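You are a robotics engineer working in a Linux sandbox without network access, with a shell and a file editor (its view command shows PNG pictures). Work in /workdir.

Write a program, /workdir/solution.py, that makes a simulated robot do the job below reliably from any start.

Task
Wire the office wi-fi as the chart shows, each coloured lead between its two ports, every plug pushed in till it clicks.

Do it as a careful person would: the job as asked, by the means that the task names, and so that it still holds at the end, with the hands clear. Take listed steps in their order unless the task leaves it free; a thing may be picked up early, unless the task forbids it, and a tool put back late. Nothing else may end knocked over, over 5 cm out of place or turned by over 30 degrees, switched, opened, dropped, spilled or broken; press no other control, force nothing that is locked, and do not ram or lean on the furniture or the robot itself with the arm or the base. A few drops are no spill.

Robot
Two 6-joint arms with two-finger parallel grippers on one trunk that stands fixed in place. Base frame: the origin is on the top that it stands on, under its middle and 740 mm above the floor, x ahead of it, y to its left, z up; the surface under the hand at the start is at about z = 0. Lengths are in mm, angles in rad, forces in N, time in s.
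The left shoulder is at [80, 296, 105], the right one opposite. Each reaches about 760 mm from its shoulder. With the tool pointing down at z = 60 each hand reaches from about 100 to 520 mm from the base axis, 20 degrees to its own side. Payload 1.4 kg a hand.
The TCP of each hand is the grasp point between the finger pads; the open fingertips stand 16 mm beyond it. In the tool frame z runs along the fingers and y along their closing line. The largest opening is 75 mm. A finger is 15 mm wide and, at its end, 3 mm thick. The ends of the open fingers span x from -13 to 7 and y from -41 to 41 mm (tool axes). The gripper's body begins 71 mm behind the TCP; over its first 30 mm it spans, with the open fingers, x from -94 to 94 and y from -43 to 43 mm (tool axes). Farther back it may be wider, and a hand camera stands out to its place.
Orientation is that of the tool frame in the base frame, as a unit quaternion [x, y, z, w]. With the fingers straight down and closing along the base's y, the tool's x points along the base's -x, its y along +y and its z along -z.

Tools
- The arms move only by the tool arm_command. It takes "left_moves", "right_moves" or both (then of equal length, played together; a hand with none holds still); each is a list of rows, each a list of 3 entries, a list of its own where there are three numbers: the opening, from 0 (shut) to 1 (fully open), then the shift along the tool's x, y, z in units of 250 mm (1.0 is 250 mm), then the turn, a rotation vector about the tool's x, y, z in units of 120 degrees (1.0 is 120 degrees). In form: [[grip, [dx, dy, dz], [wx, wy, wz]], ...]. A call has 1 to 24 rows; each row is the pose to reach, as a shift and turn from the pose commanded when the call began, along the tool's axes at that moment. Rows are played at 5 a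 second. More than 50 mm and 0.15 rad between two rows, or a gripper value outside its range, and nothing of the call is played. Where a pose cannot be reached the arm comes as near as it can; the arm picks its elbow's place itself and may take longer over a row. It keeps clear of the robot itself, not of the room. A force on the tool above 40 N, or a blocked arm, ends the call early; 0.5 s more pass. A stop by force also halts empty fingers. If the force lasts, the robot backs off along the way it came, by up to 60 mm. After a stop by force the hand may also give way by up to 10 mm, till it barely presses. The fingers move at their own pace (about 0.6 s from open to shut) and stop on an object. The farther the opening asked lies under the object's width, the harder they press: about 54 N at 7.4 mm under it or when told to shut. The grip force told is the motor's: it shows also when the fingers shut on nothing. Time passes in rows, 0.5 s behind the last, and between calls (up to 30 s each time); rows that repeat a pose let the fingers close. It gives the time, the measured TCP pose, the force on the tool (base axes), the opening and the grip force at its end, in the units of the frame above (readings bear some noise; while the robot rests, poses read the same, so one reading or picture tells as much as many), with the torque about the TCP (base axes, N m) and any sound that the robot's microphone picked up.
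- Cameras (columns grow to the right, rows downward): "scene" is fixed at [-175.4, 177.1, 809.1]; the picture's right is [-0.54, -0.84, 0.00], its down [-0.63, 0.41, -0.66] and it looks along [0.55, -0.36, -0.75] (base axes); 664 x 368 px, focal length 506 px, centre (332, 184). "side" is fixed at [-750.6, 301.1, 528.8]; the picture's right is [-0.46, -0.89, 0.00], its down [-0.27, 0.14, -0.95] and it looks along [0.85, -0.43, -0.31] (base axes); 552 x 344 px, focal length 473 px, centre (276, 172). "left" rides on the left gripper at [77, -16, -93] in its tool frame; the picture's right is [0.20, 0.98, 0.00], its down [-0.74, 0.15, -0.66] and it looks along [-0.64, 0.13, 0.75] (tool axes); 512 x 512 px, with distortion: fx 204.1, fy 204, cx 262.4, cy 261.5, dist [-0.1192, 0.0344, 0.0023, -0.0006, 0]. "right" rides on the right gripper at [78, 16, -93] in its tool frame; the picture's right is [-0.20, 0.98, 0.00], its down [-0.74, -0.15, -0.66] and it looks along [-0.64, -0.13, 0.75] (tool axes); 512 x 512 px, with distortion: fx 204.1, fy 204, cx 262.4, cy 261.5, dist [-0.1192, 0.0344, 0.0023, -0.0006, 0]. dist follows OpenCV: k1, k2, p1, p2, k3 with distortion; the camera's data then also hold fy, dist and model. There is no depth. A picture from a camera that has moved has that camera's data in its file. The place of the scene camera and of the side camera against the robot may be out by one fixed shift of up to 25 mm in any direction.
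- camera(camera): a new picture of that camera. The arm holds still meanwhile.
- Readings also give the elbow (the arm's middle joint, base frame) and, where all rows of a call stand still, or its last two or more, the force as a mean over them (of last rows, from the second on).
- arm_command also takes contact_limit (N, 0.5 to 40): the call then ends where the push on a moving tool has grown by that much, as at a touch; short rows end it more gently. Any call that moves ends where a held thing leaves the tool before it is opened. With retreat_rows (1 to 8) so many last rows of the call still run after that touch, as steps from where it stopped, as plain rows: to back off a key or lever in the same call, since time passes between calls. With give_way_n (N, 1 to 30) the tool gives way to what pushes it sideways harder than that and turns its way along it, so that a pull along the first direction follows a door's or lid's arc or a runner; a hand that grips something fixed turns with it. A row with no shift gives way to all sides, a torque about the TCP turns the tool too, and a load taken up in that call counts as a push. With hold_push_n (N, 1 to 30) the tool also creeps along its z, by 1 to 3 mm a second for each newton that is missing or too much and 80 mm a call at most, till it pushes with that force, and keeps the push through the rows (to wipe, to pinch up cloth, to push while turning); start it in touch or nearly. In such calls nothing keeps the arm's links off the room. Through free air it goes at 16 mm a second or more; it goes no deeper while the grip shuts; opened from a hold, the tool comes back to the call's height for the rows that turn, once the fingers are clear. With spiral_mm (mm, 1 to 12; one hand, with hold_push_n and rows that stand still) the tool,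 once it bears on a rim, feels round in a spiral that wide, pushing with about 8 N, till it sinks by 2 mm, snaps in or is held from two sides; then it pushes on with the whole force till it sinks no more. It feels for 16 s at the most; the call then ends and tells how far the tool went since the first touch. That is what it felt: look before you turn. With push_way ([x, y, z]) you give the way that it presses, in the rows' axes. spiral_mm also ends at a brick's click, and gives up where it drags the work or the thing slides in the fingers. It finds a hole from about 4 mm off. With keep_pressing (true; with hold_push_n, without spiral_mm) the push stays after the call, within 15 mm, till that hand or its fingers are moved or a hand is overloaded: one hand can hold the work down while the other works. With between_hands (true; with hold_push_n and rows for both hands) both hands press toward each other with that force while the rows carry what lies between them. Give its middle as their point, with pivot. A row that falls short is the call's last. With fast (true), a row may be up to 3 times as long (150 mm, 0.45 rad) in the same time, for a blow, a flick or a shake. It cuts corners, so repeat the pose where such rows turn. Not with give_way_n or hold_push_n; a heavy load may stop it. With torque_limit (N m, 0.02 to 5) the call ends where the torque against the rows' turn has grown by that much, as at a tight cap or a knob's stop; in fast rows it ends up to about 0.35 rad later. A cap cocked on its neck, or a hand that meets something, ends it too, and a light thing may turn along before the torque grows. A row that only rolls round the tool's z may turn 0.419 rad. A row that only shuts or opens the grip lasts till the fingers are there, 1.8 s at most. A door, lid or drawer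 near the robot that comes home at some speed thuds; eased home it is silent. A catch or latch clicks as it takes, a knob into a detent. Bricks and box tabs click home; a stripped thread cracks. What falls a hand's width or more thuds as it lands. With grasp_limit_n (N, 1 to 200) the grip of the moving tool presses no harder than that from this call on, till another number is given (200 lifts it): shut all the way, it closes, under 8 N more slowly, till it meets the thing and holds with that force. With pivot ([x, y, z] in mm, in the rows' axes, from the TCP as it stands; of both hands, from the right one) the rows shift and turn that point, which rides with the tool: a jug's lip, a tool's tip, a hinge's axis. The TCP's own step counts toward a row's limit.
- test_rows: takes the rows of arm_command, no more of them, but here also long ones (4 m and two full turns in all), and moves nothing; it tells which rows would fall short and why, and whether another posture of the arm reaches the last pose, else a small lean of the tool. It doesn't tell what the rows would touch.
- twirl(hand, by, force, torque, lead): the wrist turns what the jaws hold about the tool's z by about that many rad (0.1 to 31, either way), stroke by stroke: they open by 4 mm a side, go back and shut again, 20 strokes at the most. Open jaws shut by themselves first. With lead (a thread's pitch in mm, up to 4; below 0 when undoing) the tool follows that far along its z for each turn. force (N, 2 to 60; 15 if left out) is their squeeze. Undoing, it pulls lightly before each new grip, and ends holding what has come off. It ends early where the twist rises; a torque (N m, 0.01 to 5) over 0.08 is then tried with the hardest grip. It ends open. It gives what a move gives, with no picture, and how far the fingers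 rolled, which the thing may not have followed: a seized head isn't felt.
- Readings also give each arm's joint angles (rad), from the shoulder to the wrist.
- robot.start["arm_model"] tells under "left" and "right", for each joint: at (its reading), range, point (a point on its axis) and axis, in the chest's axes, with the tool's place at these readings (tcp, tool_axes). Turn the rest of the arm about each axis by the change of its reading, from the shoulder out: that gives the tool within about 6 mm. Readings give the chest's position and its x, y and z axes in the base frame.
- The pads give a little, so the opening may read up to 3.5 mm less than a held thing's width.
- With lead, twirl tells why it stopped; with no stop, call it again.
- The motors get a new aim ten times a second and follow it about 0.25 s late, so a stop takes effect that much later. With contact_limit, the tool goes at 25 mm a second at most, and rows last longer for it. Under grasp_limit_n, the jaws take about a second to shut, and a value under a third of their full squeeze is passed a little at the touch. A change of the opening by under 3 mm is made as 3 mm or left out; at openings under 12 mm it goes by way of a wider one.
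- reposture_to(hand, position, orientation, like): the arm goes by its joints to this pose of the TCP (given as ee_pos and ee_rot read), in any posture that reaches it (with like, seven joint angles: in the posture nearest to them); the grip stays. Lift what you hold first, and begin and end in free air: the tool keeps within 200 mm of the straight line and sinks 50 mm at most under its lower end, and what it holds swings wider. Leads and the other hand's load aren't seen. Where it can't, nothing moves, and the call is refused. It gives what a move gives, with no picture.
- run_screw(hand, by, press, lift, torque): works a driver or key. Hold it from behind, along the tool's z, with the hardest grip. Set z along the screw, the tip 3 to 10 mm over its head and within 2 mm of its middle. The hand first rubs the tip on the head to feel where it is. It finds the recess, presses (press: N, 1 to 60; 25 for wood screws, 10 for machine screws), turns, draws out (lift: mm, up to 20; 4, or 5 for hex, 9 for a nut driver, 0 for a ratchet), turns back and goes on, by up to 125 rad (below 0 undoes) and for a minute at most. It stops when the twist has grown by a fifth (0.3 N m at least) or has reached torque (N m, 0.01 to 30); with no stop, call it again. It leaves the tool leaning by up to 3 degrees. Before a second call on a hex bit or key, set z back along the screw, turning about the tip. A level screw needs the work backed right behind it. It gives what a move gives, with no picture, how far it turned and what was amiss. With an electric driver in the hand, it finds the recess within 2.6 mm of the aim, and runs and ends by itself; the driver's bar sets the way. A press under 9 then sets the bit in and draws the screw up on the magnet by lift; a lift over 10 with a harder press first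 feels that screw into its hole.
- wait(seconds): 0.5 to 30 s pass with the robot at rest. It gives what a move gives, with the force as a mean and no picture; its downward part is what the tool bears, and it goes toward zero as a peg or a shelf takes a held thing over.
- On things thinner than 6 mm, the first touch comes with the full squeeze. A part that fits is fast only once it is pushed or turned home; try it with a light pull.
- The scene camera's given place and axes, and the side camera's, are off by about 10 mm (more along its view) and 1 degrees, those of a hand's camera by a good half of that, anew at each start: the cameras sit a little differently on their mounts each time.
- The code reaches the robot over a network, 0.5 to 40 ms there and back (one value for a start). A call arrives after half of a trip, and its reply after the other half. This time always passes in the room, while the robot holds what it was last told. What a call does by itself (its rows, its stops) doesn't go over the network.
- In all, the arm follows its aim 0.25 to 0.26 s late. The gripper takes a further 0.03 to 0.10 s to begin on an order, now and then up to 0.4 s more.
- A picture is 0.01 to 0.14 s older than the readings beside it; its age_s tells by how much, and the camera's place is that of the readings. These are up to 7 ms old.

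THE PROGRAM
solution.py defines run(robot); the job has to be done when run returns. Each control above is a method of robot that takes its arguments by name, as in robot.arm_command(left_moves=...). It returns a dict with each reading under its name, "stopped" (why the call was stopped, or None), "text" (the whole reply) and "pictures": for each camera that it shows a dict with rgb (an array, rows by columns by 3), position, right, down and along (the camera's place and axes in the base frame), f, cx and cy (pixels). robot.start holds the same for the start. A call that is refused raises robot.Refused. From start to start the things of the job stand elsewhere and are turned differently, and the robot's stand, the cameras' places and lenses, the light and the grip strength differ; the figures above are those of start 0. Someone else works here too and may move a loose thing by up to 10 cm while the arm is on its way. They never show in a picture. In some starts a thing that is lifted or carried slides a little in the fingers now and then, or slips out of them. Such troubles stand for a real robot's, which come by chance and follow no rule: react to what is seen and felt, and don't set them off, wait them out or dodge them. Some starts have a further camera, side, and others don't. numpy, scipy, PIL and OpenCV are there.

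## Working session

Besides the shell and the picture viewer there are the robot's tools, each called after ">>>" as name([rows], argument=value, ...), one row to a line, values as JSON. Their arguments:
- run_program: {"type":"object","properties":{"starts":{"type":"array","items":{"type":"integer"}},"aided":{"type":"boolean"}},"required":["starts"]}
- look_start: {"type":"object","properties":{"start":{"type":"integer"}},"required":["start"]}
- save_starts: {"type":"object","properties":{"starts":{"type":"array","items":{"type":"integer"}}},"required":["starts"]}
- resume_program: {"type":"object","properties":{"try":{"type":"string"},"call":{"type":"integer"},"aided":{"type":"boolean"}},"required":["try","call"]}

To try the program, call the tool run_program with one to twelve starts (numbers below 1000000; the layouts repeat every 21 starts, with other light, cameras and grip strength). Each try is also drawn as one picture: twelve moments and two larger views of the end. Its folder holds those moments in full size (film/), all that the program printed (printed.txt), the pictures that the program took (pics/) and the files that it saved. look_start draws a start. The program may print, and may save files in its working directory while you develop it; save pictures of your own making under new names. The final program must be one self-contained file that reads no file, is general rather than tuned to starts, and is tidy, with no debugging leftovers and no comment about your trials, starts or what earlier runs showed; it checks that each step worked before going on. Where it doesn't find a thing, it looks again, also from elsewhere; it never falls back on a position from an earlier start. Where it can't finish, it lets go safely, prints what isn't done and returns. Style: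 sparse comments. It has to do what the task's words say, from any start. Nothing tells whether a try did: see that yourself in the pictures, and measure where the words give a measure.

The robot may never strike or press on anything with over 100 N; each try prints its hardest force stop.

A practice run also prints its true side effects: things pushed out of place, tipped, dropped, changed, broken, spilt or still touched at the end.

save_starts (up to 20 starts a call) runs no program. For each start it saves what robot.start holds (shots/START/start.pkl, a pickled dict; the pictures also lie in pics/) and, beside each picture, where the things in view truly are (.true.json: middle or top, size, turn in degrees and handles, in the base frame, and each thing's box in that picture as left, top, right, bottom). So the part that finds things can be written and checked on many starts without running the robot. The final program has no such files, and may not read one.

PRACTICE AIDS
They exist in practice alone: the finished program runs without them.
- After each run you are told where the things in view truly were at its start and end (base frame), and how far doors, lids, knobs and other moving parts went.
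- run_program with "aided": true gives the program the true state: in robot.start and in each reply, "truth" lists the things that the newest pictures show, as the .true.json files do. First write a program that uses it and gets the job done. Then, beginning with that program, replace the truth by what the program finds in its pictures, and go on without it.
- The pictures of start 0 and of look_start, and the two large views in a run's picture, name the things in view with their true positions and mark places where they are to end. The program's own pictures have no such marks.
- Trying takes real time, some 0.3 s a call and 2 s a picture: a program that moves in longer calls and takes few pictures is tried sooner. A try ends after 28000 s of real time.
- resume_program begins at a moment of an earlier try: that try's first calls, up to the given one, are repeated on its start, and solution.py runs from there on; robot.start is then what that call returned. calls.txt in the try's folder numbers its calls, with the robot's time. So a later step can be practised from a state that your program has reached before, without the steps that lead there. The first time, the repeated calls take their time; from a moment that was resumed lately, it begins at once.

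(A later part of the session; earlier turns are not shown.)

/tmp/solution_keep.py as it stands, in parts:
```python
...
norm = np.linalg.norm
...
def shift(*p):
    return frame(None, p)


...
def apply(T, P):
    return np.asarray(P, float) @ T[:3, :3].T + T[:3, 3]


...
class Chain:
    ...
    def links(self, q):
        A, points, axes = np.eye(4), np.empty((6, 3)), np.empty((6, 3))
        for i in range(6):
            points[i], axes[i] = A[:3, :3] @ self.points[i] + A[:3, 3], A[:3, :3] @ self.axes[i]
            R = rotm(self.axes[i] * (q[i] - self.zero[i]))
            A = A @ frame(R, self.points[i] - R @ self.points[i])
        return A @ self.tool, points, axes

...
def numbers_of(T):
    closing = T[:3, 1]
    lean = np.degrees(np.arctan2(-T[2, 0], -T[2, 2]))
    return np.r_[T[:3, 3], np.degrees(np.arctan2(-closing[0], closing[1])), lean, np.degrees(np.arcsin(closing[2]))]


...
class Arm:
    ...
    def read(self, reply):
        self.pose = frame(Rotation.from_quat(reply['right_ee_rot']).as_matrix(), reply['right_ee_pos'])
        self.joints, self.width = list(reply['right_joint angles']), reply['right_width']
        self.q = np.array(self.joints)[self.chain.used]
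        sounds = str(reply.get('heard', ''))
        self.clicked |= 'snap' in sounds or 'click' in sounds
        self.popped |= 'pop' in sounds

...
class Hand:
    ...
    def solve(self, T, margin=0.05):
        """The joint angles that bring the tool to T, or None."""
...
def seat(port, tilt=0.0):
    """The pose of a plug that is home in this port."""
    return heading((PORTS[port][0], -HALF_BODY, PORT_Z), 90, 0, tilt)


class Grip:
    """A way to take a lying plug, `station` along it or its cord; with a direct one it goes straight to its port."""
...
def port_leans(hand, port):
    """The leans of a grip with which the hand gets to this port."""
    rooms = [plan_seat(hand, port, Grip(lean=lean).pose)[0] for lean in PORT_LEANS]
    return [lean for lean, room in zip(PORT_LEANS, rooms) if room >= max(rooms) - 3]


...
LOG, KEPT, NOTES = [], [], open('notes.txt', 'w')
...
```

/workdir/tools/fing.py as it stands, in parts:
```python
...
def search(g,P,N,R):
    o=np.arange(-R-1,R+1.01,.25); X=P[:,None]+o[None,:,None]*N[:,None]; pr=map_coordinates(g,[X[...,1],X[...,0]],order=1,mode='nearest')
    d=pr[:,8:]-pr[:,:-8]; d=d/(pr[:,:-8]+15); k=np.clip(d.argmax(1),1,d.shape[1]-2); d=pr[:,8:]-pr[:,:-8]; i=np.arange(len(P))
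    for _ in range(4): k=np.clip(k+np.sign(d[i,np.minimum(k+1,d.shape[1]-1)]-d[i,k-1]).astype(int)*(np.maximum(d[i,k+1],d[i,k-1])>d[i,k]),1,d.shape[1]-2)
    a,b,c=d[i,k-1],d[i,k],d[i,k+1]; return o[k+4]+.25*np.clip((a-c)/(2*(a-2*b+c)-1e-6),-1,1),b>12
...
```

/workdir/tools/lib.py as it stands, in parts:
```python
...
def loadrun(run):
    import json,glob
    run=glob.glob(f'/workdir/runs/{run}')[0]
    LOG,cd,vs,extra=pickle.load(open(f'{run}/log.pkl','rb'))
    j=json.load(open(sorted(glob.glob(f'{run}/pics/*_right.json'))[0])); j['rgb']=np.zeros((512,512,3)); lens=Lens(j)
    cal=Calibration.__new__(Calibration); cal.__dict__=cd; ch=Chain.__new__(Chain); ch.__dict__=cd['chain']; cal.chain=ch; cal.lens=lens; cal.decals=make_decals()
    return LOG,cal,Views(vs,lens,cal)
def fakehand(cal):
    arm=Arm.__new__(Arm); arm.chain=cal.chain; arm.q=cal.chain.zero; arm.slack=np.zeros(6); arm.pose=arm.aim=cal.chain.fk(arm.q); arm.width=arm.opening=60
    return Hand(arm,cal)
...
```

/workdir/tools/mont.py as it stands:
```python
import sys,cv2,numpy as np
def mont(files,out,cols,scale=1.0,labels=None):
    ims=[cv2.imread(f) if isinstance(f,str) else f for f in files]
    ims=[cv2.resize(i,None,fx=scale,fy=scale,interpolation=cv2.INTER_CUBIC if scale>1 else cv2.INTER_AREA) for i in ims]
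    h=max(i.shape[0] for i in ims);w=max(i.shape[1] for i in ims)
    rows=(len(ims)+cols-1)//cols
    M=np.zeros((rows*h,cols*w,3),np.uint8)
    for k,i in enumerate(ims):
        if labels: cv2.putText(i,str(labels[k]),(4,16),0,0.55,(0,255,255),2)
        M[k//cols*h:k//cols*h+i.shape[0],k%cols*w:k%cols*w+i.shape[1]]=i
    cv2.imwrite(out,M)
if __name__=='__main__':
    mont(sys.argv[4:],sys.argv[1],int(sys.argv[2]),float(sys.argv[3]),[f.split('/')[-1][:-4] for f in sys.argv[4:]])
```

View /workdir/view/a.png

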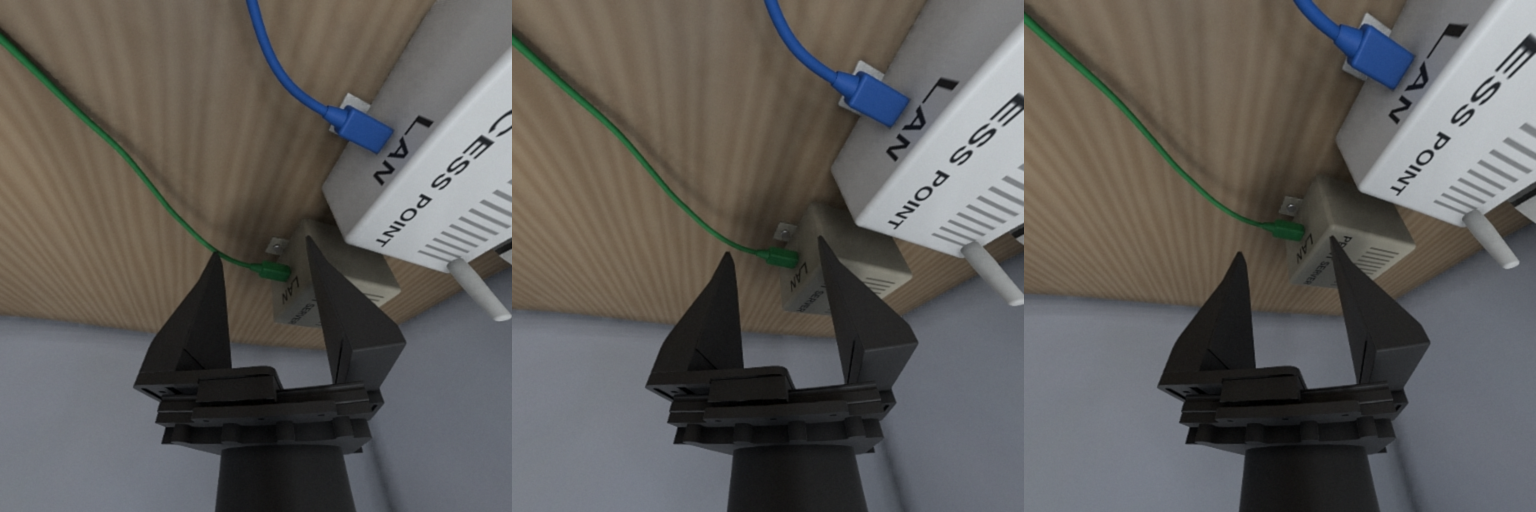

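```bash
cd /workdir/tools; cat > t2.py <<'E'
from lib import *
import glob,re
rows=[]
for run in sorted(glob.glob('../runs/01[45]_*')):
    name=run.split('/')[-1]; LOG,cal,V=loadrun(name)
    for i,d in enumerate(V.vs):
        if i>4 and d['q'][2]<0.86:
            a=LOG[d['call']-2][2]
            rows.append((round(d['q'][2],2),name[9:],i,'q4 %.2f'%d['q'][3],'marks',len(d['points']),'lean %d'%numbers_of(d['tool'])[4],'held' if d['held'] else '','F %.0f'%norm(a.get('right_force',[0])), np.round(d['tool'][:3,3])))
for r in sorted(rows,key=first)[:75]: print(*r)
print(len(rows))
E
python3 t2.py
```

```text
0.34 29 76 q4 1.23 marks 1 lean 32  F 5 [382. -54. 124.]
0.34 38 88 q4 1.53 marks 0 lean 31  F 0 [330. -58.  69.]
0.42 31 76 q4 1.21 marks 0 lean 30  F 5 [377. -61.  69.]
0.43 31 86 q4 1.23 marks 0 lean 30  F 4 [360. -43.  92.]
0.43 31 107 q4 1.20 marks 1 lean 30  F 6 [381. -63.  73.]
0.44 31 102 q4 1.20 marks 0 lean 31  F 8 [377. -62.  97.]
0.48 31 78 q4 1.30 marks 0 lean 31  F 3 [327. -31. 120.]
0.48 31 113 q4 1.18 marks 0 lean 31  F 6 [379. -65.  93.]
0.48 33 78 q4 1.11 marks 1 lean 31  F 8 [370. -66.  91.]
0.49 31 82 q4 1.20 marks 0 lean 30  F 0 [365. -55.  90.]
0.5 7 107 q4 1.13 marks 0 lean 30  F 9 [387. -57. 112.]
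0.5 35 68 q4 1.40 marks 0 lean 12  F 9 [296. -35.  98.]
0.51 33 77 q4 1.18 marks 0 lean 32  F 9 [339. -40.  79.]
0.51 35 92 q4 1.40 marks 0 lean 12  F 1 [293. -36. 100.]
0.52 7 86 q4 1.10 marks 0 lean 33  F 1 [390. -56. 128.]
0.52 31 74 q4 1.14 marks 0 lean 31  F 9 [377. -61.  91.]
0.52 35 107 q4 1.40 marks 0 lean 12  F 4 [293. -38. 101.]
0.53 7 119 q4 1.12 marks 0 lean 31  F 9 [387. -59. 117.]
0.53 31 94 q4 1.13 marks 0 lean 31  F 8 [381. -63.  75.]
0.56 23 82 q4 1.31 marks 0 lean 31  F 8 [340. -37.  77.]
0.57 31 37 q4 1.25 marks 2 lean 33 held F 2 [330. -23.  50.]
0.57 35 73 q4 1.27 marks 0 lean 21  F 9 [310. -24. 123.]
0.59 31 104 q4 1.22 marks 1 lean 31  F 2 [367. -93. 125.]
0.6 31 79 q4 1.16 marks 0 lean 31  F 10 [350. -49. 116.]
0.61 4 69 q4 1.03 marks 1 lean 32  F 9 [386. -43.  95.]
0.61 26 72 q4 1.30 marks 2 lean 31  F 9 [338. -45.  76.]
0.61 31 106 q4 1.24 marks 2 lean 32  F 6 [337. -44.  78.]
0.62 0 65 q4 1.45 marks 7 lean 31  F 7 [ 368. -157.   78.]
0.63 30 124 q4 1.04 marks 1 lean 32  F 8 [378. -46.  99.]
0.63 31 75 q4 1.23 marks 2 lean 32  F 8 [337. -43.  74.]
0.63 31 93 q4 1.25 marks 0 lean 31  F 9 [334. -46.  77.]
0.65 30 151 q4 1.04 marks 1 lean 32  F 10 [377. -47.  99.]
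0.66 29 78 q4 0.99 marks 1 lean 32  F 5 [382. -42.  98.]
0.67 7 77 q4 1.26 marks 2 lean 31  F 6 [340. -47.  77.]
0.67 32 82 q4 0.97 marks 1 lean 32  F 8 [388. -43.  97.]
0.68 6 67 q4 1.42 marks 2 lean 10  F 5 [264. -50.  78.]
0.68 34 70 q4 1.06 marks 1 lean 31  F 5 [381. -64.  77.]
0.69 31 100 q4 1.29 marks 0 lean 20  F 3 [286. -34.  99.]
0.69 34 72 q4 1.06 marks 1 lean 32  F 3 [380. -62.  77.]
0.7 3 71 q4 0.96 marks 0 lean 32  F 1 [385. -42.  96.]
0.7 30 99 q4 1.07 marks 1 lean 32  F 7 [372. -62.  77.]
0.7 38 89 q4 1.03 marks 1 lean 28  F 11 [366. -48.  70.]
0.71 6 68 q4 1.02 marks 1 lean 31  F 8 [371. -55.  93.]
0.72 0 71 q4 1.43 marks 2 lean 10  F 7 [ 327. -137.   79.]
0.72 31 111 q4 1.29 marks 0 lean 20  F 8 [282. -36.  97.]
0.72 36 73 q4 0.94 marks 1 lean 32  F 6 [385. -42.  97.]
0.72 37 113 q4 1.06 marks 1 lean 32  F 4 [378. -69.  78.]
0.73 6 83 q4 1.08 marks 1 lean 32  F 8 [370. -74.  81.]
0.73 23 80 q4 1.02 marks 1 lean 32  F 5 [379. -55.  76.]
0.73 29 77 q4 1.06 marks 0 lean 31  F 8 [369. -55.  72.]
0.73 30 97 q4 1.06 marks 1 lean 31  F 8 [372. -63.  75.]
0.73 31 36 q4 1.20 marks 2 lean 33 held F 0 [330. -44.  51.]
0.73 31 72 q4 1.28 marks 0 lean 19  F 4 [281. -36.  97.]
0.74 0 93 q4 1.04 marks 1 lean 32  F 8 [380. -69.  75.]
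0.74 37 84 q4 1.05 marks 1 lean 31  F 7 [376. -70.  76.]
0.74 37 140 q4 1.05 marks 1 lean 31  F 1 [376. -70.  77.]
0.75 36 72 q4 1.32 marks 2 lean 10  F 11 [278. -49.  76.]
0.75 37 111 q4 1.05 marks 1 lean 31  F 10 [376. -71.  77.]
0.76 1 70 q4 1.02 marks 1 lean 31  F 9 [377. -64.  78.]
0.76 26 36 q4 1.13 marks 2 lean 29 held F 8 [330. -21.  50.]
0.76 35 76 q4 1.28 marks 2 lean 19  F 4 [275. -24. 117.]
0.78 0 94 q4 0.91 marks 1 lean 31  F 3 [387. -54.  72.]
0.78 23 81 q4 0.93 marks 1 lean 31  F 10 [387. -54.  72.]
0.78 26 70 q4 0.99 marks 1 lean 32  F 8 [375. -60.  77.]
0.78 30 57 q4 1.12 marks 2 lean 33 held F 6 [329. -23.  49.]
0.79 6 42 q4 1.11 marks 2 lean 36 held F 9 [330. -26.  49.]
0.79 7 45 q4 1.11 marks 2 lean 29 held F 1 [329. -20.  50.]
0.79 30 98 q4 0.97 marks 1 lean 31  F 10 [369. -52.  72.]
0.79 35 70 q4 0.89 marks 0 lean 32  F 10 [389. -45.  97.]
0.79 35 109 q4 0.88 marks 1 lean 31  F 10 [386. -42.  94.]
0.79 36 40 q4 1.12 marks 2 lean 29 held F 0 [329. -25.  50.]
0.8 23 47 q4 1.11 marks 2 lean 29 held F 3 [329. -21.  49.]
0.81 6 39 q4 1.14 marks 2 lean 33 held F 1 [332. -45.  48.]
0.81 6 84 q4 0.99 marks 1 lean 32  F 9 [361. -50.  78.]
0.81 7 76 q4 1.22 marks 2 lean 20  F 7 [283. -30. 121.]
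93
```

```bash
cd /workdir/tools; grep -n -B14 -A8 "out of reach" ../runs/015_start31/notes.txt | head -40 | cut -c1-170; cat > t2.py <<'E'
from lib import *
import glob
LOG,cal,V=loadrun('015_start31'); ch=cal.chain
for q3 in (0,.1,.2,.3,.4,.5,.6,.7,.8):
    q=ch.zero.copy(); q[2]=q3; _,p,_=ch.links(q); print(q3,round(norm(p[3]-p[1]),1),end='; ')
print()
for run in sorted(glob.glob('../runs/01[45]_*')):
    LOG,cal,V=loadrun(run.split('/')[-1]); h=fakehand(cal); out=[]
    for lean in (29,33,38,43):
        G=Grip(lean=lean).pose
        qs=[h.solve(seat('print server LAN')@shift(-b,0,u)@G,-0.1) for b,u in ((0,0),(8,30))]
        out.append('/'.join('-' if q is None else '%.2f'%q[2] for q in qs))
    print(run[-7:],out,np.round(apply(h.base,ch.points[0])[:2]),port_leans(h,'print server LAN'))
E
python3 t2.py
```

```text
195-[107]       tip [ 0.31 -6.74 -2.87] ang [ 0.18 -0.04  0.22] trim [0. 0. 0.]
196-[108]         arm 13 t 180.5 w 13.0
197-[108]       tip [ 1.2  -5.68  0.93] ang [ 0.07 -0.16  0.21] trim [ 0.85 -0.07  2.36]
198-[109]     view 36 marks 2 tool [330.18 -43.75  50.83  90.31  33.31   0.1 ] res [-0.4  -0.22 -0.45]
199-[109]   slip 0.0 0.0 edges 1.79
200-[110]         arm 23 t 185.9 w 13.0
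201-[110]       tip [ 0.07  9.23 -0.57] ang [ 0.37 -0.61  0.09] trim [ 0.31 -0.24  1.02]
202-[110]   captured green print server LAN try 0
203-[111]         arm 13 t 189.0 w 13.0 heard: snap
204-[111]       tip [ 0.72 15.63  0.2 ] ang [ 0.32 -0.8   0.17] trim [ 0.31 -0.24  1.02]
205-[111]   pressed 24 (0, 0)
206-[111]   SEATED green print server LAN True
207-[112]     view 37 marks 2 tool [329.79 -22.76  50.29  90.57  33.98   0.03] res [-0.71 -0.5  -0.54]
208-[113]         arm 2 t 190.3 w 23.9
209:[113] SETBACK a pose is out of reach
210-[114]         arm 2 t 191.2 w 23.9
211-[115]         arm 1 t 191.9 w 23.9
212-[115] STEP blue
213-[115]   travel [ 206.51 -103.17   75.     47.17    0.     -0.  ] routes 1 wanted 1.3 spare 3.1
214-[116]         arm 10 t 194.5 w 59.9
215-[116]   OFF [ 5.57 -0.09  8.38 -0.01  0.02 -0.  ]
216-[117]     view 38 marks 0 tool [ 203.59 -107.04   66.34   47.28   -1.5     0.7 ] res [ 0.    0.15 -0.28]
217-[117]   found blue near [147.74 -65.93] [array([154.64, -76.07,   4.64, 165.64]), array([160.5 , -37.22,   5.32, 167.27])]
--
597-[299]   travel [367.67 -95.25 120.    51.99  32.    -0.  ] routes 1 wanted 10 spare 30.8
598-[300]         arm 5 t 507.0 w 59.8
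599-[301]     view 104 marks 1 tool [366.96 -93.06 124.81  51.98  31.79  -0.33] res [ 0.96 -0.02  0.81]
600-[301]   travel [339.56 -56.03  95.    21.99  32.     0.  ] routes 1 wanted 10 spare 13.4
601-[302]         arm 4 t 511.1 w 59.8
602-[302]   OFF [ 5.44 -1.54  5.08  0.    0.02 -0.01]
603-[303]     view 105 marks 1 tool [338.15 -58.42  86.29  22.22  30.83  -0.2 ] res [0.26 0.13 0.11]
604-[303]   confirm 0.27 [342.2   23.26   8.13] [ 94.34 -14.35   1.75]
605-[303]   confirm 0.32 [342.93  25.79   7.9 ] [ 97.93 -14.01   0.52]
606-[303]   confirm 0.38 [364.88   2.65   6.99] [85.88  5.15 -0.07]
607-[303]   confirm 0.42 [369.59  16.9    7.25] [113.07   3.8   -0.34]
608-[303]   confirm 0.44 [374.19  18.14   6.2 ] [86.22  2.13 -0.11]
609-[303]   confirm 0.44 [371.65  17.64   7.21] [93.03  7.44 -0.51]
610-[303]   option [342.2   23.26   8.13] 94 print server LAN inf cord 0 None
611:[303] SETBACK the plug lies out of reach
612-[304]         arm 2 t 514.0 w 59.8
0 512.5; 0.1 514.9; 0.2 516.1; 0.3 516.0; 0.4 514.6; 0.5 511.9; 0.6 507.9; 0.7 502.6; 0.8 496.1; 
_start0 ['0.69/0.52', '0.84/0.71', '0.98/0.88', '1.10/1.02'] [-100. -334.] [33, 38, 29]
_start1 ['0.77/0.61', '0.90/0.78', '1.03/0.94', '1.15/1.06'] [ -97. -330.] [33, 38, 29]
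_start3 ['0.84/0.71', '0.96/0.85', '1.09/0.99', '1.20/1.12'] [ -88. -329.] [33, 38, 29]
_start4 ['0.78/0.64', '0.91/0.80', '1.04/0.95', '1.16/1.07'] [ -94. -329.] [33, 38, 29]
_start6 ['0.42/-', '0.67/0.48', '0.86/0.74', '1.00/0.91'] [-111. -339.] [33, 38]
_start7 ['0.82/0.70', '0.94/0.84', '1.07/0.98', '1.18/1.10'] [ -92. -328.] [33, 38, 29]
start23 ['0.79/0.65', '0.91/0.80', '1.05/0.95', '1.16/1.08'] [ -92. -331.] [33, 38, 29]
start26 ['0.74/0.58', '0.88/0.76', '1.01/0.91', '1.13/1.04'] [ -99. -328.] [33, 38, 29]
start29 ['0.70/0.52', '0.84/0.72', '0.98/0.89', '1.10/1.02'] [-101. -329.] [33, 38, 29]
start30 ['0.61/0.33', '0.78/0.64', '0.94/0.83', '1.06/0.98'] [-105. -338.] [33, 38, 29]
start31 ['-/-', '0.55/-', '0.79/0.65', '0.95/0.85'] [-112. -346.] [38]
start32 ['0.77/0.63', '0.90/0.78', '1.03/0.94', '1.14/1.06'] [ -96. -331.] [33, 38, 29]
start33 ['-/-', '0.54/-', '0.79/0.67', '0.96/0.87'] [ -95. -376.] [38]
start34 ['0.72/0.55', '0.86/0.74', '1.00/0.90', '1.12/1.04'] [ -98. -333.] [33, 38, 29]
start35 ['0.88/0.76', '0.99/0.89', '1.11/1.02', '1.22/1.14'] [ -88. -325.] [33, 38, 29]
start36 ['0.76/0.61', '0.89/0.77', '1.02/0.93', '1.14/1.06'] [ -97. -329.] [33, 38, 29]
start37 ['0.67/0.49', '0.83/0.70', '0.98/0.88', '1.10/1.02'] [-101. -339.] [33, 38, 29]
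start38 ['0.58/-', '0.76/0.61', '0.92/0.81', '1.05/0.96'] [-105. -336.] [33, 38]
```

```bash
cd /workdir; grep -h INSPECT runs/01[345]_*/notes.txt | sed -E 's/^\[[0-9]+\] +INSPECT //' | awk '{g=$(NF-1); s=$NF; $NF=""; $(NF-1)=""; k=$0" "s; c[k]=c[k]" "g} END{for(k in c) print k": "c[k]}' | sort | cut -c1-220; grep -c "pop" runs/01[345]_*/notes.txt | grep -v ":0"; grep -h "pop" runs/01[345]_*/notes.txt | cut -c1-140
```

```text
access point LAN   False:  1 inf
access point LAN   True:  1 0 0 0 0 0 -1 0 1 0 0 0 0 -1 1 0 1 1 -1 1 1 1 1 0 3 1 0 inf inf 0 0 0 0 1
fibre modem LAN   False:  inf inf inf
fibre modem LAN   True:  inf 0 -1 1 2 1 0 -1 1 -1 1 1 -1 0 0 0 0 0 1 2 1 1 1 2 1 1 -1 0 -1 2 0 1 1 0 inf 0
power unit 12 V OUT   True:  0 0 0 1 -1 0 -1 -1 1 0 0 0 1 0 0 0 0 1 0 0 0 0 0 0 1 0 1 0 1 0 0 1 0 1 0 0 0 0
print server LAN   False:  inf inf 0 inf
print server LAN   True:  1 1 1 0 1 1 0 -1 1 1 0 0 0 0 0 None None 1 None 1 1 inf 1 0 None -1 None -1 1 0 None 0 2
router 12 V IN   False:  inf inf
router 12 V IN   True:  1 1 1 1 0 0 -1 -1 2 0 1 1 0 -1 0 0 -1 0 0 0 -1 0 -1 -1 -1 1 0 0 0 0 1 1 0 -1
router LAN 1   True:  1 1 2 0 1 -1 0 1 1 0 1 -1 -1 -1 -1 0 -1 0 1 2 1 -1 0 -1 -1 -1 0 -1 -1 -1 -1 1 3 1 0
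router LAN 2   True:  -1 -1 -1 1 1 0 -1 2 1 0 -1 -1 -1 -1 1 0 0 2 1 2 -1 1 -1 -1 -1 1 0 -1 0 0 0 1 0 3
router WAN   False:  inf inf inf inf
router WAN   True:  2 -1 1 0 2 2 1 1 3 0 1 0 0 -1 2 2 2 0 0 0 1 0 2 1 1 1 1 2 2 2 2 -1
runs/013_start0/notes.txt:1
runs/014_start7/notes.txt:1
runs/015_start31/notes.txt:1
runs/015_start35/notes.txt:1
runs/015_start37/notes.txt:1
[108]         arm 18 t 179.6 w 59.2 heard: pop
[268]         arm 11 t 468.9 w 12.9 heard: pop
[324]         arm 11 t 559.9 w 12.7 heard: pop
[267]         arm 13 t 470.5 w 12.7 heard: pop
[82]         arm 24 t 128.1 w 10.9 heard: pop stopped in row 24 (right hand): the force on the tool passed its limit at 40 N (the readings a
```

```bash
cd /workdir/tools; cat ins2.py; python3 ins2.py '01[45]_*' | cut -c1-200; cat tipb.py | head -30
```

```text
import sys,re,glob
import numpy as np
np.set_printoptions(precision=1,suppress=True,linewidth=200)
D={}
for run in sorted(glob.glob('/workdir/runs/'+sys.argv[1])):
    L=open(run+'/notes.txt').read().split('\n'); tips=[]
    for l in L:
        if m:=re.search(r'arm (\d+) t',l): rows=int(m[1])
        if 'STEP' in l: tips=[]
        if (m:=re.search(r'tip \[(.*?)\] ang \[(.*?)\]',l)): tips.append((rows,np.array(m[1].split(),float),np.array(m[2].split(),float)))
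        if m:=re.search(r'captured \w+ (.*) try (\d)',l): cap=tips[-1]; so=tips[-2]; k=int(m[2])
        if m:=re.search(r'SEATED (\w+) (.*) True',l): D.setdefault(m[2],[]).append(np.r_[so[1],cap[1],tips[-1][1],k])
for p,v in D.items():
    v=np.array(v); print(p.ljust(20),len(v),'standoff',v[:,:3].mean(0),'capt',v[:,3:6].mean(0),v[:,3:6].std(0),'home',v[:,6:9].mean(0),v[:,6:9].std(0),v[:,9].astype(int))
fibre modem LAN      18 standoff [ 0.1 -6.7 -0.7] capt [ 1.3  6.5 -0.4] [0.7 1.3 0.6] home [ 0.7 11.7 -0.2] [0.8 1.2 0.8] [0 0 0 0 1 0 0 0 0 1 0 0 0 0 0 0 0 0]
router WAN           19 standoff [-0.3 -7.1 -0.9] capt [-0.6  7.4 -0.3] [0.5 0.8 0.5] home [-0.6 11.4 -0.6] [0.5 0.9 0.6] [0 0 0 0 0 0 0 0 0 0 0 0 0 0 3 0 0 0 0]
power unit 12 V OUT  18 standoff [ 0.1 -6.9 -1.1] capt [ 1.8  5.5 -0.5] [0.7 0.8 0.6] home [ 2.  10.  -0.1] [0.7 0.7 0.5] [0 0 0 0 1 0 0 0 0 2 1 0 0 0 0 0 0 0]
router 12 V IN       18 standoff [ 0.  -6.9 -0.6] capt [-0.   4.9  0.4] [0.4 0.5 0.8] home [-0.   8.1  0.3] [0.5 0.9 0.9] [0 0 0 0 0 0 0 0 0 0 0 0 0 0 0 0 3 0]
print server LAN     18 standoff [ 0.9 -6.1  1.2] capt [-1.4  8.7  0.1] [0.5 1.4 0.7] home [-1.2 14.  -0. ] [0.7 1.5 0.6] [1 0 0 0 9 0 0 0 3 0 0 0 0 0 0 0 0 0]
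access point LAN     19 standoff [-0.3 -5.8 -0.2] capt [-1.4  6.8  0.1] [0.4 2.1 0.6] home [-1.5 12.8  0.5] [0.5 1.3 0.6] [3 1 0 0 1 7 0 3 3 0 1 0 5 0 3 3 3 0 3]
router LAN 1         18 standoff [-0.5 -6.4 -0.5] capt [-1.   6.9  0.2] [0.6 1.7 0.7] home [-0.5 12.3  0.3] [0.5 1.3 0.7] [1 1 0 2 0 2 3 1 3 3 0 0 1 0 0 3 0 2]
router LAN 2         18 standoff [-0.3 -6.1 -0.6] capt [-1.2  7.   0.2] [0.4 2.  0.5] home [-1.1 12.9  0.2] [0.6 1.  0.5] [0 5 0 1 3 2 5 4 5 3 5 0 5 1 0 3 0 1]
from lib import *
import glob
# tipb.py PAT : true vs believed tip offsets at the stand-off views
for run in sorted(glob.glob('/workdir/runs/'+sys.argv[1])):
    name=run.split('/')[-1]
    LOG,cal,V=loadrun(name)
    seatedtrue={}
    for d in V.vs:
        if not d.get('truth'): continue
        for port,c in d['seated'].items():
            for t in d['truth']:
                if t['name']==c+' plug':
                    p=apply(d['base'],t['centre'])
                    if abs(p[0]-PORTS[port][0])<8 and abs(p[2]-38)<8 and p[1]>-25: seatedtrue.setdefault(port,[]).append(np.r_[t['centre'],t['yaw']])
    if len(seatedtrue)<2: continue
    med={p:np.median(v,0) for p,v in seatedtrue.items()}
    ps=sorted(med,key=lambda p:PORTS[p][0]); ex=(med[ps[-1]]-med[ps[0]])[:3]; ex[2]=0; ex/=norm(ex); R=np.c_[ex,np.cross([0,0,1],ex),[0,0,1]]
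    o=np.mean([med[p][:3]-R@[PORTS[p][0],-13,38] for p in ps],0); yaw0=np.degrees(np.arctan2(ex[1],ex[0]))
    for i,d in enumerate(V.vs):
        if not d.get('truth') or not d['held']: continue
        c,G=d['held']; P=d['tool']@inv(G)
        if not(-40<P[1,3]<-33+8 and P[2,3]>28) and not (-50<P[1,3]<-33 and P[2,3]>28): continue
        port=min(PORTS,key=lambda p:abs(PORTS[p][0]-P[0,3]))
        ts=[t for t in d['truth'] if t['name']==c+' plug']
        if not ts: continue
        t=min(ts,key=lambda t:norm(R.T@(t['centre']-o)-P[:3,3])); cen=R.T@(t['centre']-o)
        if norm(cen-P[:3,3])>12: continue
        yaw=wrap(t['yaw']-yaw0+90); pitch=90-t['tilt']
        v=V[i]; sl=held_slip(v,c,P); P2=P@sl
        m=np.array([PORTS[port][0],0,38]); tip=SHAPES[c].tip
```

```bash
cd /workdir/tools; cat > t3.py <<'E'
import sys,re,glob
import numpy as np
np.set_printoptions(precision=1,suppress=True,linewidth=250)
for run in sorted(glob.glob('/workdir/runs/'+sys.argv[1])):
    L=open(run+'/notes.txt').read().split('\n'); tips=[]
    for l in L:
        if m:=re.search(r'arm (\d+) t',l): rows=int(m[1])
        if 'STEP' in l: tips=[]; sl=[]
        if m:=re.search(r'slip (\S+) (\S+)',l): sl.append((float(m[1]),float(m[2])))
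        if (m:=re.search(r'tip \[(.*?)\] ang \[(.*?)\]',l)) and rows>20: tips.append(np.array(m[1].split(),float))
        if (m:=re.search(r'SEATED (\w+) (.*) True',l)) and re.search(sys.argv[2],m[2]): print(run[-7:],m[2][-9:],sl[0],*['%.1f,%.1f,%.1f |'%tuple(t) for t in tips])
E
python3 t3.py '01[45]_*' 'LAN [12]|access' | sort -k2,3 | cut -c1-190; python3 tipb.py '015_*' | tail -40 | cut -c1-150
```

```text
_start0 point LAN (0.0, -1.0) 1.2,1.0,0.3 | 0.7,1.1,1.7 | 0.6,0.7,3.6 | -1.5,7.9,0.8 |
_start1 point LAN (0.5, 0.0) -1.3,2.3,-0.5 | -0.7,7.5,-0.0 |
_start3 point LAN (1.25, -2.0) -1.3,6.6,1.8 |
_start4 point LAN (0.75, -1.0) -1.0,7.0,0.3 |
_start6 point LAN (-1.75, -12.0) 0.9,-0.1,-2.2 | -1.2,2.7,-0.6 |
_start7 point LAN (0.25, 1.0) 0.6,1.2,-0.3 | -0.4,1.9,1.2 | 0.9,1.0,1.5 | 0.8,1.3,-1.3 | 1.3,0.9,-0.6 | -2.2,1.9,0.9 | -0.9,0.7,2.0 | -1.3,8.6,0.0 |
start23 point LAN (0.75, -1.0) -1.6,8.0,0.5 |
start26 point LAN (0.75, -1.0) 0.7,1.2,1.6 | -0.2,1.2,-0.1 | -0.1,0.9,2.6 | -1.0,7.8,-0.1 |
start29 point LAN (0.0, 1.0) -0.3,1.7,-0.2 | 1.0,1.0,0.2 | 1.2,0.6,2.9 | -0.8,8.1,-0.2 |
start30 point LAN (-0.75, 1.0) -1.6,3.3,-0.8 |
start31 point LAN (-0.75, 1.0) 0.8,1.2,0.1 | -1.7,8.8,0.5 |
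start32 point LAN (0.5, 2.0) -1.7,7.2,0.4 |
start33 point LAN (0.5, 1.0) 0.3,1.1,-0.2 | -0.4,1.0,1.4 | 0.5,0.7,4.1 | 0.1,0.7,-2.2 | -1.5,1.8,-0.9 | -1.7,7.7,-0.1 |
start34 point LAN (1.0, 3.0) -1.4,5.6,-0.4 |
start35 point LAN (-0.5, 1.0) -1.6,1.7,0.8 | -0.6,1.3,1.7 | 0.2,1.6,2.0 | -1.5,8.3,0.2 |
start35 point LAN (0.25, 3.0) -1.7,1.0,-0.4 | -1.8,1.2,-0.5 | -2.6,-0.2,0.5 | -2.2,2.7,-0.7 | -2.3,10.2,-1.3 |
start36 point LAN (-0.5, -1.0) 0.6,2.2,0.8 | 0.9,2.4,3.4 | 0.3,1.9,3.2 | -1.3,9.5,-0.2 |
start37 point LAN (3.5, 0.0) -1.7,3.8,1.1 |
start38 point LAN (0.5, -2.0) -0.9,1.5,1.4 | -0.0,1.2,0.7 | -1.6,0.5,2.3 | -1.6,8.4,0.1 |
_start0 ter LAN 1 (-0.75, -1.0) -0.3,0.4,-1.9 | -0.9,8.3,1.3 |
_start0 ter LAN 2 (0.0, 0.0) -1.3,7.1,0.0 |
_start1 ter LAN 1 (0.5, -5.0) -0.7,-1.2,-2.5 | -0.8,6.1,0.9 |
_start1 ter LAN 2 (-0.25, 0.0) 0.1,1.7,-3.0 | 1.0,1.6,0.1 | -1.4,1.4,-1.3 | 0.5,1.5,-2.9 | -0.1,1.7,-0.5 | -1.1,8.8,1.2 |
_start3 ter LAN 1 (-0.5, -1.0) -1.5,8.5,0.0 |
_start3 ter LAN 2 (-1.25, -1.0) -1.3,8.5,0.8 |
_start4 ter LAN 1 (0.0, -1.0) 0.5,0.8,-1.8 | 0.8,0.8,-3.7 | -0.8,3.0,0.7 |
_start4 ter LAN 2 (0.0, 0.0) 0.8,0.2,-1.6 | -1.1,7.8,0.4 |
_start6 ter LAN 1 (0.5, 1.0) -0.8,6.1,0.4 |
_start6 ter LAN 2 (-1.75, -2.0) 0.7,-0.8,-2.8 | 0.4,-0.6,-1.4 | 0.7,-0.7,0.4 | -1.0,7.0,0.5 |
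_start7 ter LAN 1 (-0.5, -1.0) 0.1,0.6,-3.4 | -1.1,0.5,-0.7 | -0.7,7.5,1.1 |
_start7 ter LAN 2 (-0.25, -2.0) -0.0,2.0,-2.1 | 0.1,2.0,-2.3 | -1.1,2.7,0.8 |
start23 ter LAN 1 (-0.75, -1.0) 0.4,1.6,-2.1 | -0.3,1.6,-1.6 | -1.1,2.1,0.7 | -0.8,8.8,-0.1 |
start23 ter LAN 2 (-1.75, 0.0) 0.9,0.9,-0.0 | 0.2,1.0,-1.2 | 0.2,0.9,0.9 | 0.3,0.7,-2.4 | 0.9,0.6,-2.0 | -1.5,8.2,0.1 |
start26 ter LAN 1 (1.25, -3.0) -0.1,-1.2,-2.4 | -1.8,6.4,0.3 |
start26 ter LAN 2 (-1.75, 0.0) -0.3,0.9,-1.2 | 0.2,1.2,-1.7 | -0.9,1.0,0.5 | -0.4,0.4,-3.7 | -0.0,7.3,0.6 |
start29 ter LAN 1 (0.25, 0.0) -0.7,2.3,-1.4 | -0.8,2.2,-0.8 | -0.2,1.9,-0.7 | 0.4,7.9,-0.8 |
start29 ter LAN 2 (-1.0, -1.0) 0.4,1.7,-0.4 | 0.4,1.4,-0.7 | -0.0,1.8,1.2 | -0.6,1.5,-3.8 | 1.3,1.2,-0.6 | -1.0,8.9,0.3 |
start30 ter LAN 1 (0.0, -1.0) 0.4,0.9,-4.3 | 1.0,0.8,-0.9 | -0.2,0.4,1.4 | -0.9,8.8,-0.6 |
start30 ter LAN 2 (0.0, -1.0) 1.0,0.1,-1.9 | -0.2,0.2,0.4 | -2.0,1.5,0.2 | -1.8,8.1,-0.5 |
start31 ter LAN 1 (-0.5, -1.0) 0.1,7.6,-0.1 |
start31 ter LAN 2 (-1.25, -1.0) -0.4,1.7,-2.6 | 0.3,1.6,-1.5 | 1.9,1.3,0.6 | -0.6,1.3,-3.5 | 0.2,1.4,-5.2 | -1.1,8.8,0.5 |
start32 ter LAN 1 (0.5, -1.0) -0.9,7.9,-0.6 |
start32 ter LAN 2 (-1.0, 0.0) -1.5,7.5,0.4 |
start33 ter LAN 1 (-0.25, -1.0) -0.4,1.1,-2.1 | -1.8,2.8,-0.6 |
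start33 ter LAN 2 (-1.75, -2.0) -0.2,1.5,-0.6 | 0.8,1.7,0.0 | -0.4,1.2,2.3 | 0.1,1.2,-2.0 | 1.9,1.4,-0.0 | -2.0,3.0,-0.2 |
start34 ter LAN 1 (0.0, -3.0) -0.7,7.0,0.8 |
start34 ter LAN 2 (0.25, -1.0) -0.5,2.3,-1.4 | -1.2,3.0,-0.8 |
start35 ter LAN 1 (0.0, -1.0) -2.3,7.6,-0.4 |
start35 ter LAN 2 (0.0, -2.0) -1.9,8.1,-0.6 |
start36 ter LAN 1 (0.5, -3.0) -0.2,-0.3,-3.6 | -1.5,-0.2,-2.9 | -0.8,0.8,0.1 | -1.1,7.6,0.5 |
start36 ter LAN 2 (-0.75, -1.0) -1.1,2.2,-0.4 | 0.2,0.8,-0.9 | 0.4,0.5,0.6 | -0.9,8.8,-0.3 |
start37 ter LAN 1 (-0.25, -1.0) -1.1,8.0,-0.1 |
start37 ter LAN 2 (1.25, 0.0) -1.3,4.8,-0.4 |
start38 ter LAN 1 (-0.5, -12.0) -1.1,5.0,1.8 |
start38 ter LAN 2 (-0.25, -3.0) 0.3,-0.4,-2.1 | -1.1,7.3,-0.1 |
start33 71 router LAN 2   centre err [0.12 0.45 0.89] yaw -0.3 pitch 2 0.2 tip err [0.24 0.43 0.1 ]
start34 9 fibre modem LA centre err [-0.26  5.32 -0.88] yaw -0.3 pitch -3 0.7 tip err [-0.12  5.29  0.8 ]
start34 18 router WAN     centre err [0.5  2.28 0.55] yaw -1.0 pitch -1 -1.0 tip err [0.97 2.27 0.53]
start34 19 router WAN     centre err [0.03 1.99 0.87] yaw 0.1 pitch 0 -0.3 tip err [-0.01  1.99  0.75]
start34 25 power unit 12  centre err [0.71 0.9  0.51] yaw -0.6 pitch 0 0.4 tip err [0.94 0.9  0.69]
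start34 31 router 12 V IN centre err [0.56 0.07 0.29] yaw -0.3 pitch 0 0.1 tip err [0.66 0.07 0.34]
start34 41 print server L centre err [ 0.15 -0.26 -0.19] yaw 0.9 pitch 0 0.9 tip err [-0.23 -0.26  0.2 ]
start34 47 access point L centre err [-0.3   2.66 -1.04] yaw 0.8 pitch 0 2.3 tip err [-0.66  2.67  0.01]
start34 53 router LAN 1   centre err [ 0.05  2.   -0.14] yaw 0.7 pitch 0 -1.8 tip err [-0.25  2.01 -0.97]
start34 63 router LAN 2   centre err [0.81 0.7  0.42] yaw 0.6 pitch 0 -0.5 tip err [0.56 0.7  0.19]
start36 9 fibre modem LA centre err [ 0.59  4.36 -0.2 ] yaw -1.1 pitch 0 0.6 tip err [1.1  4.36 0.09]
start36 16 router WAN     centre err [0.12 0.52 0.9 ] yaw -0.2 pitch 1 0.3 tip err [0.22 0.52 0.58]
start36 22 power unit 12  centre err [ 0.6   0.91 -0.03] yaw 0.6 pitch 0 -0.5 tip err [ 0.37  0.92 -0.24]
start36 33 router 12 V IN centre err [ 0.77 -0.55  0.4 ] yaw 72.8 pitch -4 -4.0 tip err [-21.13 -16.71   0.39]
start36 39 print server L centre err [ 0.57  2.57 -0.93] yaw -0.2 pitch -1 -0.3 tip err [ 0.67  2.57 -0.61]
start36 45 access point L centre err [-0.32 -0.05  0.44] yaw -0.2 pitch 0 -0.4 tip err [-0.23 -0.05  0.25]
start36 46 access point L centre err [ 0.28 -0.22  0.34] yaw -0.2 pitch 1 0.3 tip err [ 0.38 -0.22  0.  ]
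start36 53 router LAN 1   centre err [ 0.22  2.07 -0.28] yaw 0.7 pitch 0 -2.2 tip err [-0.11  2.09 -1.26]
start36 54 router LAN 1   centre err [ 0.42  2.16 -0.3 ] yaw -0.1 pitch 2 0.2 tip err [ 0.48  2.15 -1.1 ]
start36 64 router LAN 2   centre err [ 0.36  0.94 -0.51] yaw -0.1 pitch 0 -0.5 tip err [ 0.4   0.94 -0.72]
start36 65 router LAN 2   centre err [0.22 0.64 0.62] yaw -0.3 pitch 1 -0.0 tip err [0.35 0.64 0.16]
start37 9 fibre modem LA centre err [-0.72  3.08  0.58] yaw -1.1 pitch 0 2.1 tip err [-0.22  3.09  1.54]
start37 16 router WAN     centre err [0.16 1.75 0.2 ] yaw -1.1 pitch 0 1.2 tip err [0.64 1.75 0.73]
start37 46 power unit 12  centre err [0.41 1.17 1.19] yaw -0.1 pitch -1 0.0 tip err [0.47 1.17 1.61]
start37 52 router 12 V IN centre err [-0.26  3.4  -0.94] yaw -22.3 pitch 0 0.1 tip err [ 8.48  1.7  -0.92]
start37 53 router 12 V IN centre err [-0.13  2.78 -0.65] yaw -44.4 pitch 1 -0.3 tip err [15.96 -3.73 -1.17]
start37 59 print server L centre err [-0.25  0.85  0.28] yaw -0.1 pitch 0 -0.1 tip err [-0.21  0.85  0.25]
start37 65 access point L centre err [-0.75  6.61 -2.34] yaw -0.5 pitch -2 -0.3 tip err [-0.55  6.59 -1.57]
start37 71 router LAN 1   centre err [-0.32  1.78  0.77] yaw 0.6 pitch 0 -0.0 tip err [-0.6   1.78  0.75]
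start37 77 router LAN 2   centre err [-1.13  5.2  -0.49] yaw 0.6 pitch -2 -0.1 tip err [-1.38  5.18  0.36]
start38 9 fibre modem LA centre err [ 0.41  1.14 -0.03] yaw -0.1 pitch 1 0.6 tip err [ 0.46  1.14 -0.21]
start38 15 router WAN     centre err [-0.06  1.84 -0.06] yaw -0.0 pitch 0 0.3 tip err [-0.04  1.84  0.06]
start38 25 power unit 12  centre err [ 0.8   0.43 -0.3 ] yaw 0.1 pitch 0 -0.0 tip err [ 0.75  0.43 -0.31]
start38 31 router 12 V IN centre err [ 0.33  1.97 -1.19] yaw -0.1 pitch 2 -3.2 tip err [ 0.37  1.99 -3.26]
start38 41 print server L centre err [ 0.86  3.14 -0.75] yaw -1.0 pitch 2 1.7 tip err [ 1.33  3.13 -0.88]
start38 60 access point L centre err [ 0.56  2.   -0.09] yaw 0.9 pitch -1 -1.3 tip err [ 0.15  2.   -0.22]
start38 61 access point L centre err [0.47 1.72 0.01] yaw -0.3 pitch 1 0.1 tip err [ 0.59  1.72 -0.4 ]
start38 73 router LAN 1   centre err [0.09 4.77 0.41] yaw -1.0 pitch -2 -11.4 tip err [ 0.55  5.26 -3.82]
start38 74 router LAN 1   centre err [ 0.63  4.35 -2.27] yaw 0.2 pitch 10 9.0 tip err [ 0.56  4.28 -2.73]
start38 81 router LAN 2   centre err [1.24 2.81 0.27] yaw 179.4 pitch -2 -1.5 tip err [  0.5  -49.16   0.47]
```

```bash
cd /workdir; ls runs/015_start32/film | tail -4; python3 - <<'E'
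import cv2,glob,numpy as np
ims=[]
for s in (32,23,26,29,33,34,35,36,30):
    f=sorted(glob.glob(f'runs/015_start{s}/film/*'))
    f=[x for x in f if x.endswith('.png') or x.endswith('.jpg')]
    im=cv2.imread(f[-1]); im=cv2.resize(im,(520,int(520*im.shape[0]/im.shape[1]))); cv2.putText(im,str(s),(5,18),0,0.6,(255,255,255),2); ims.append(im)
cv2.imwrite('view/a.png',np.vstack([np.hstack(ims[k:k+3]) for k in (0,3,6)]))
E
```

```text
08_236s.png
09_282s.png
10_355s.png
11_402s.png
```

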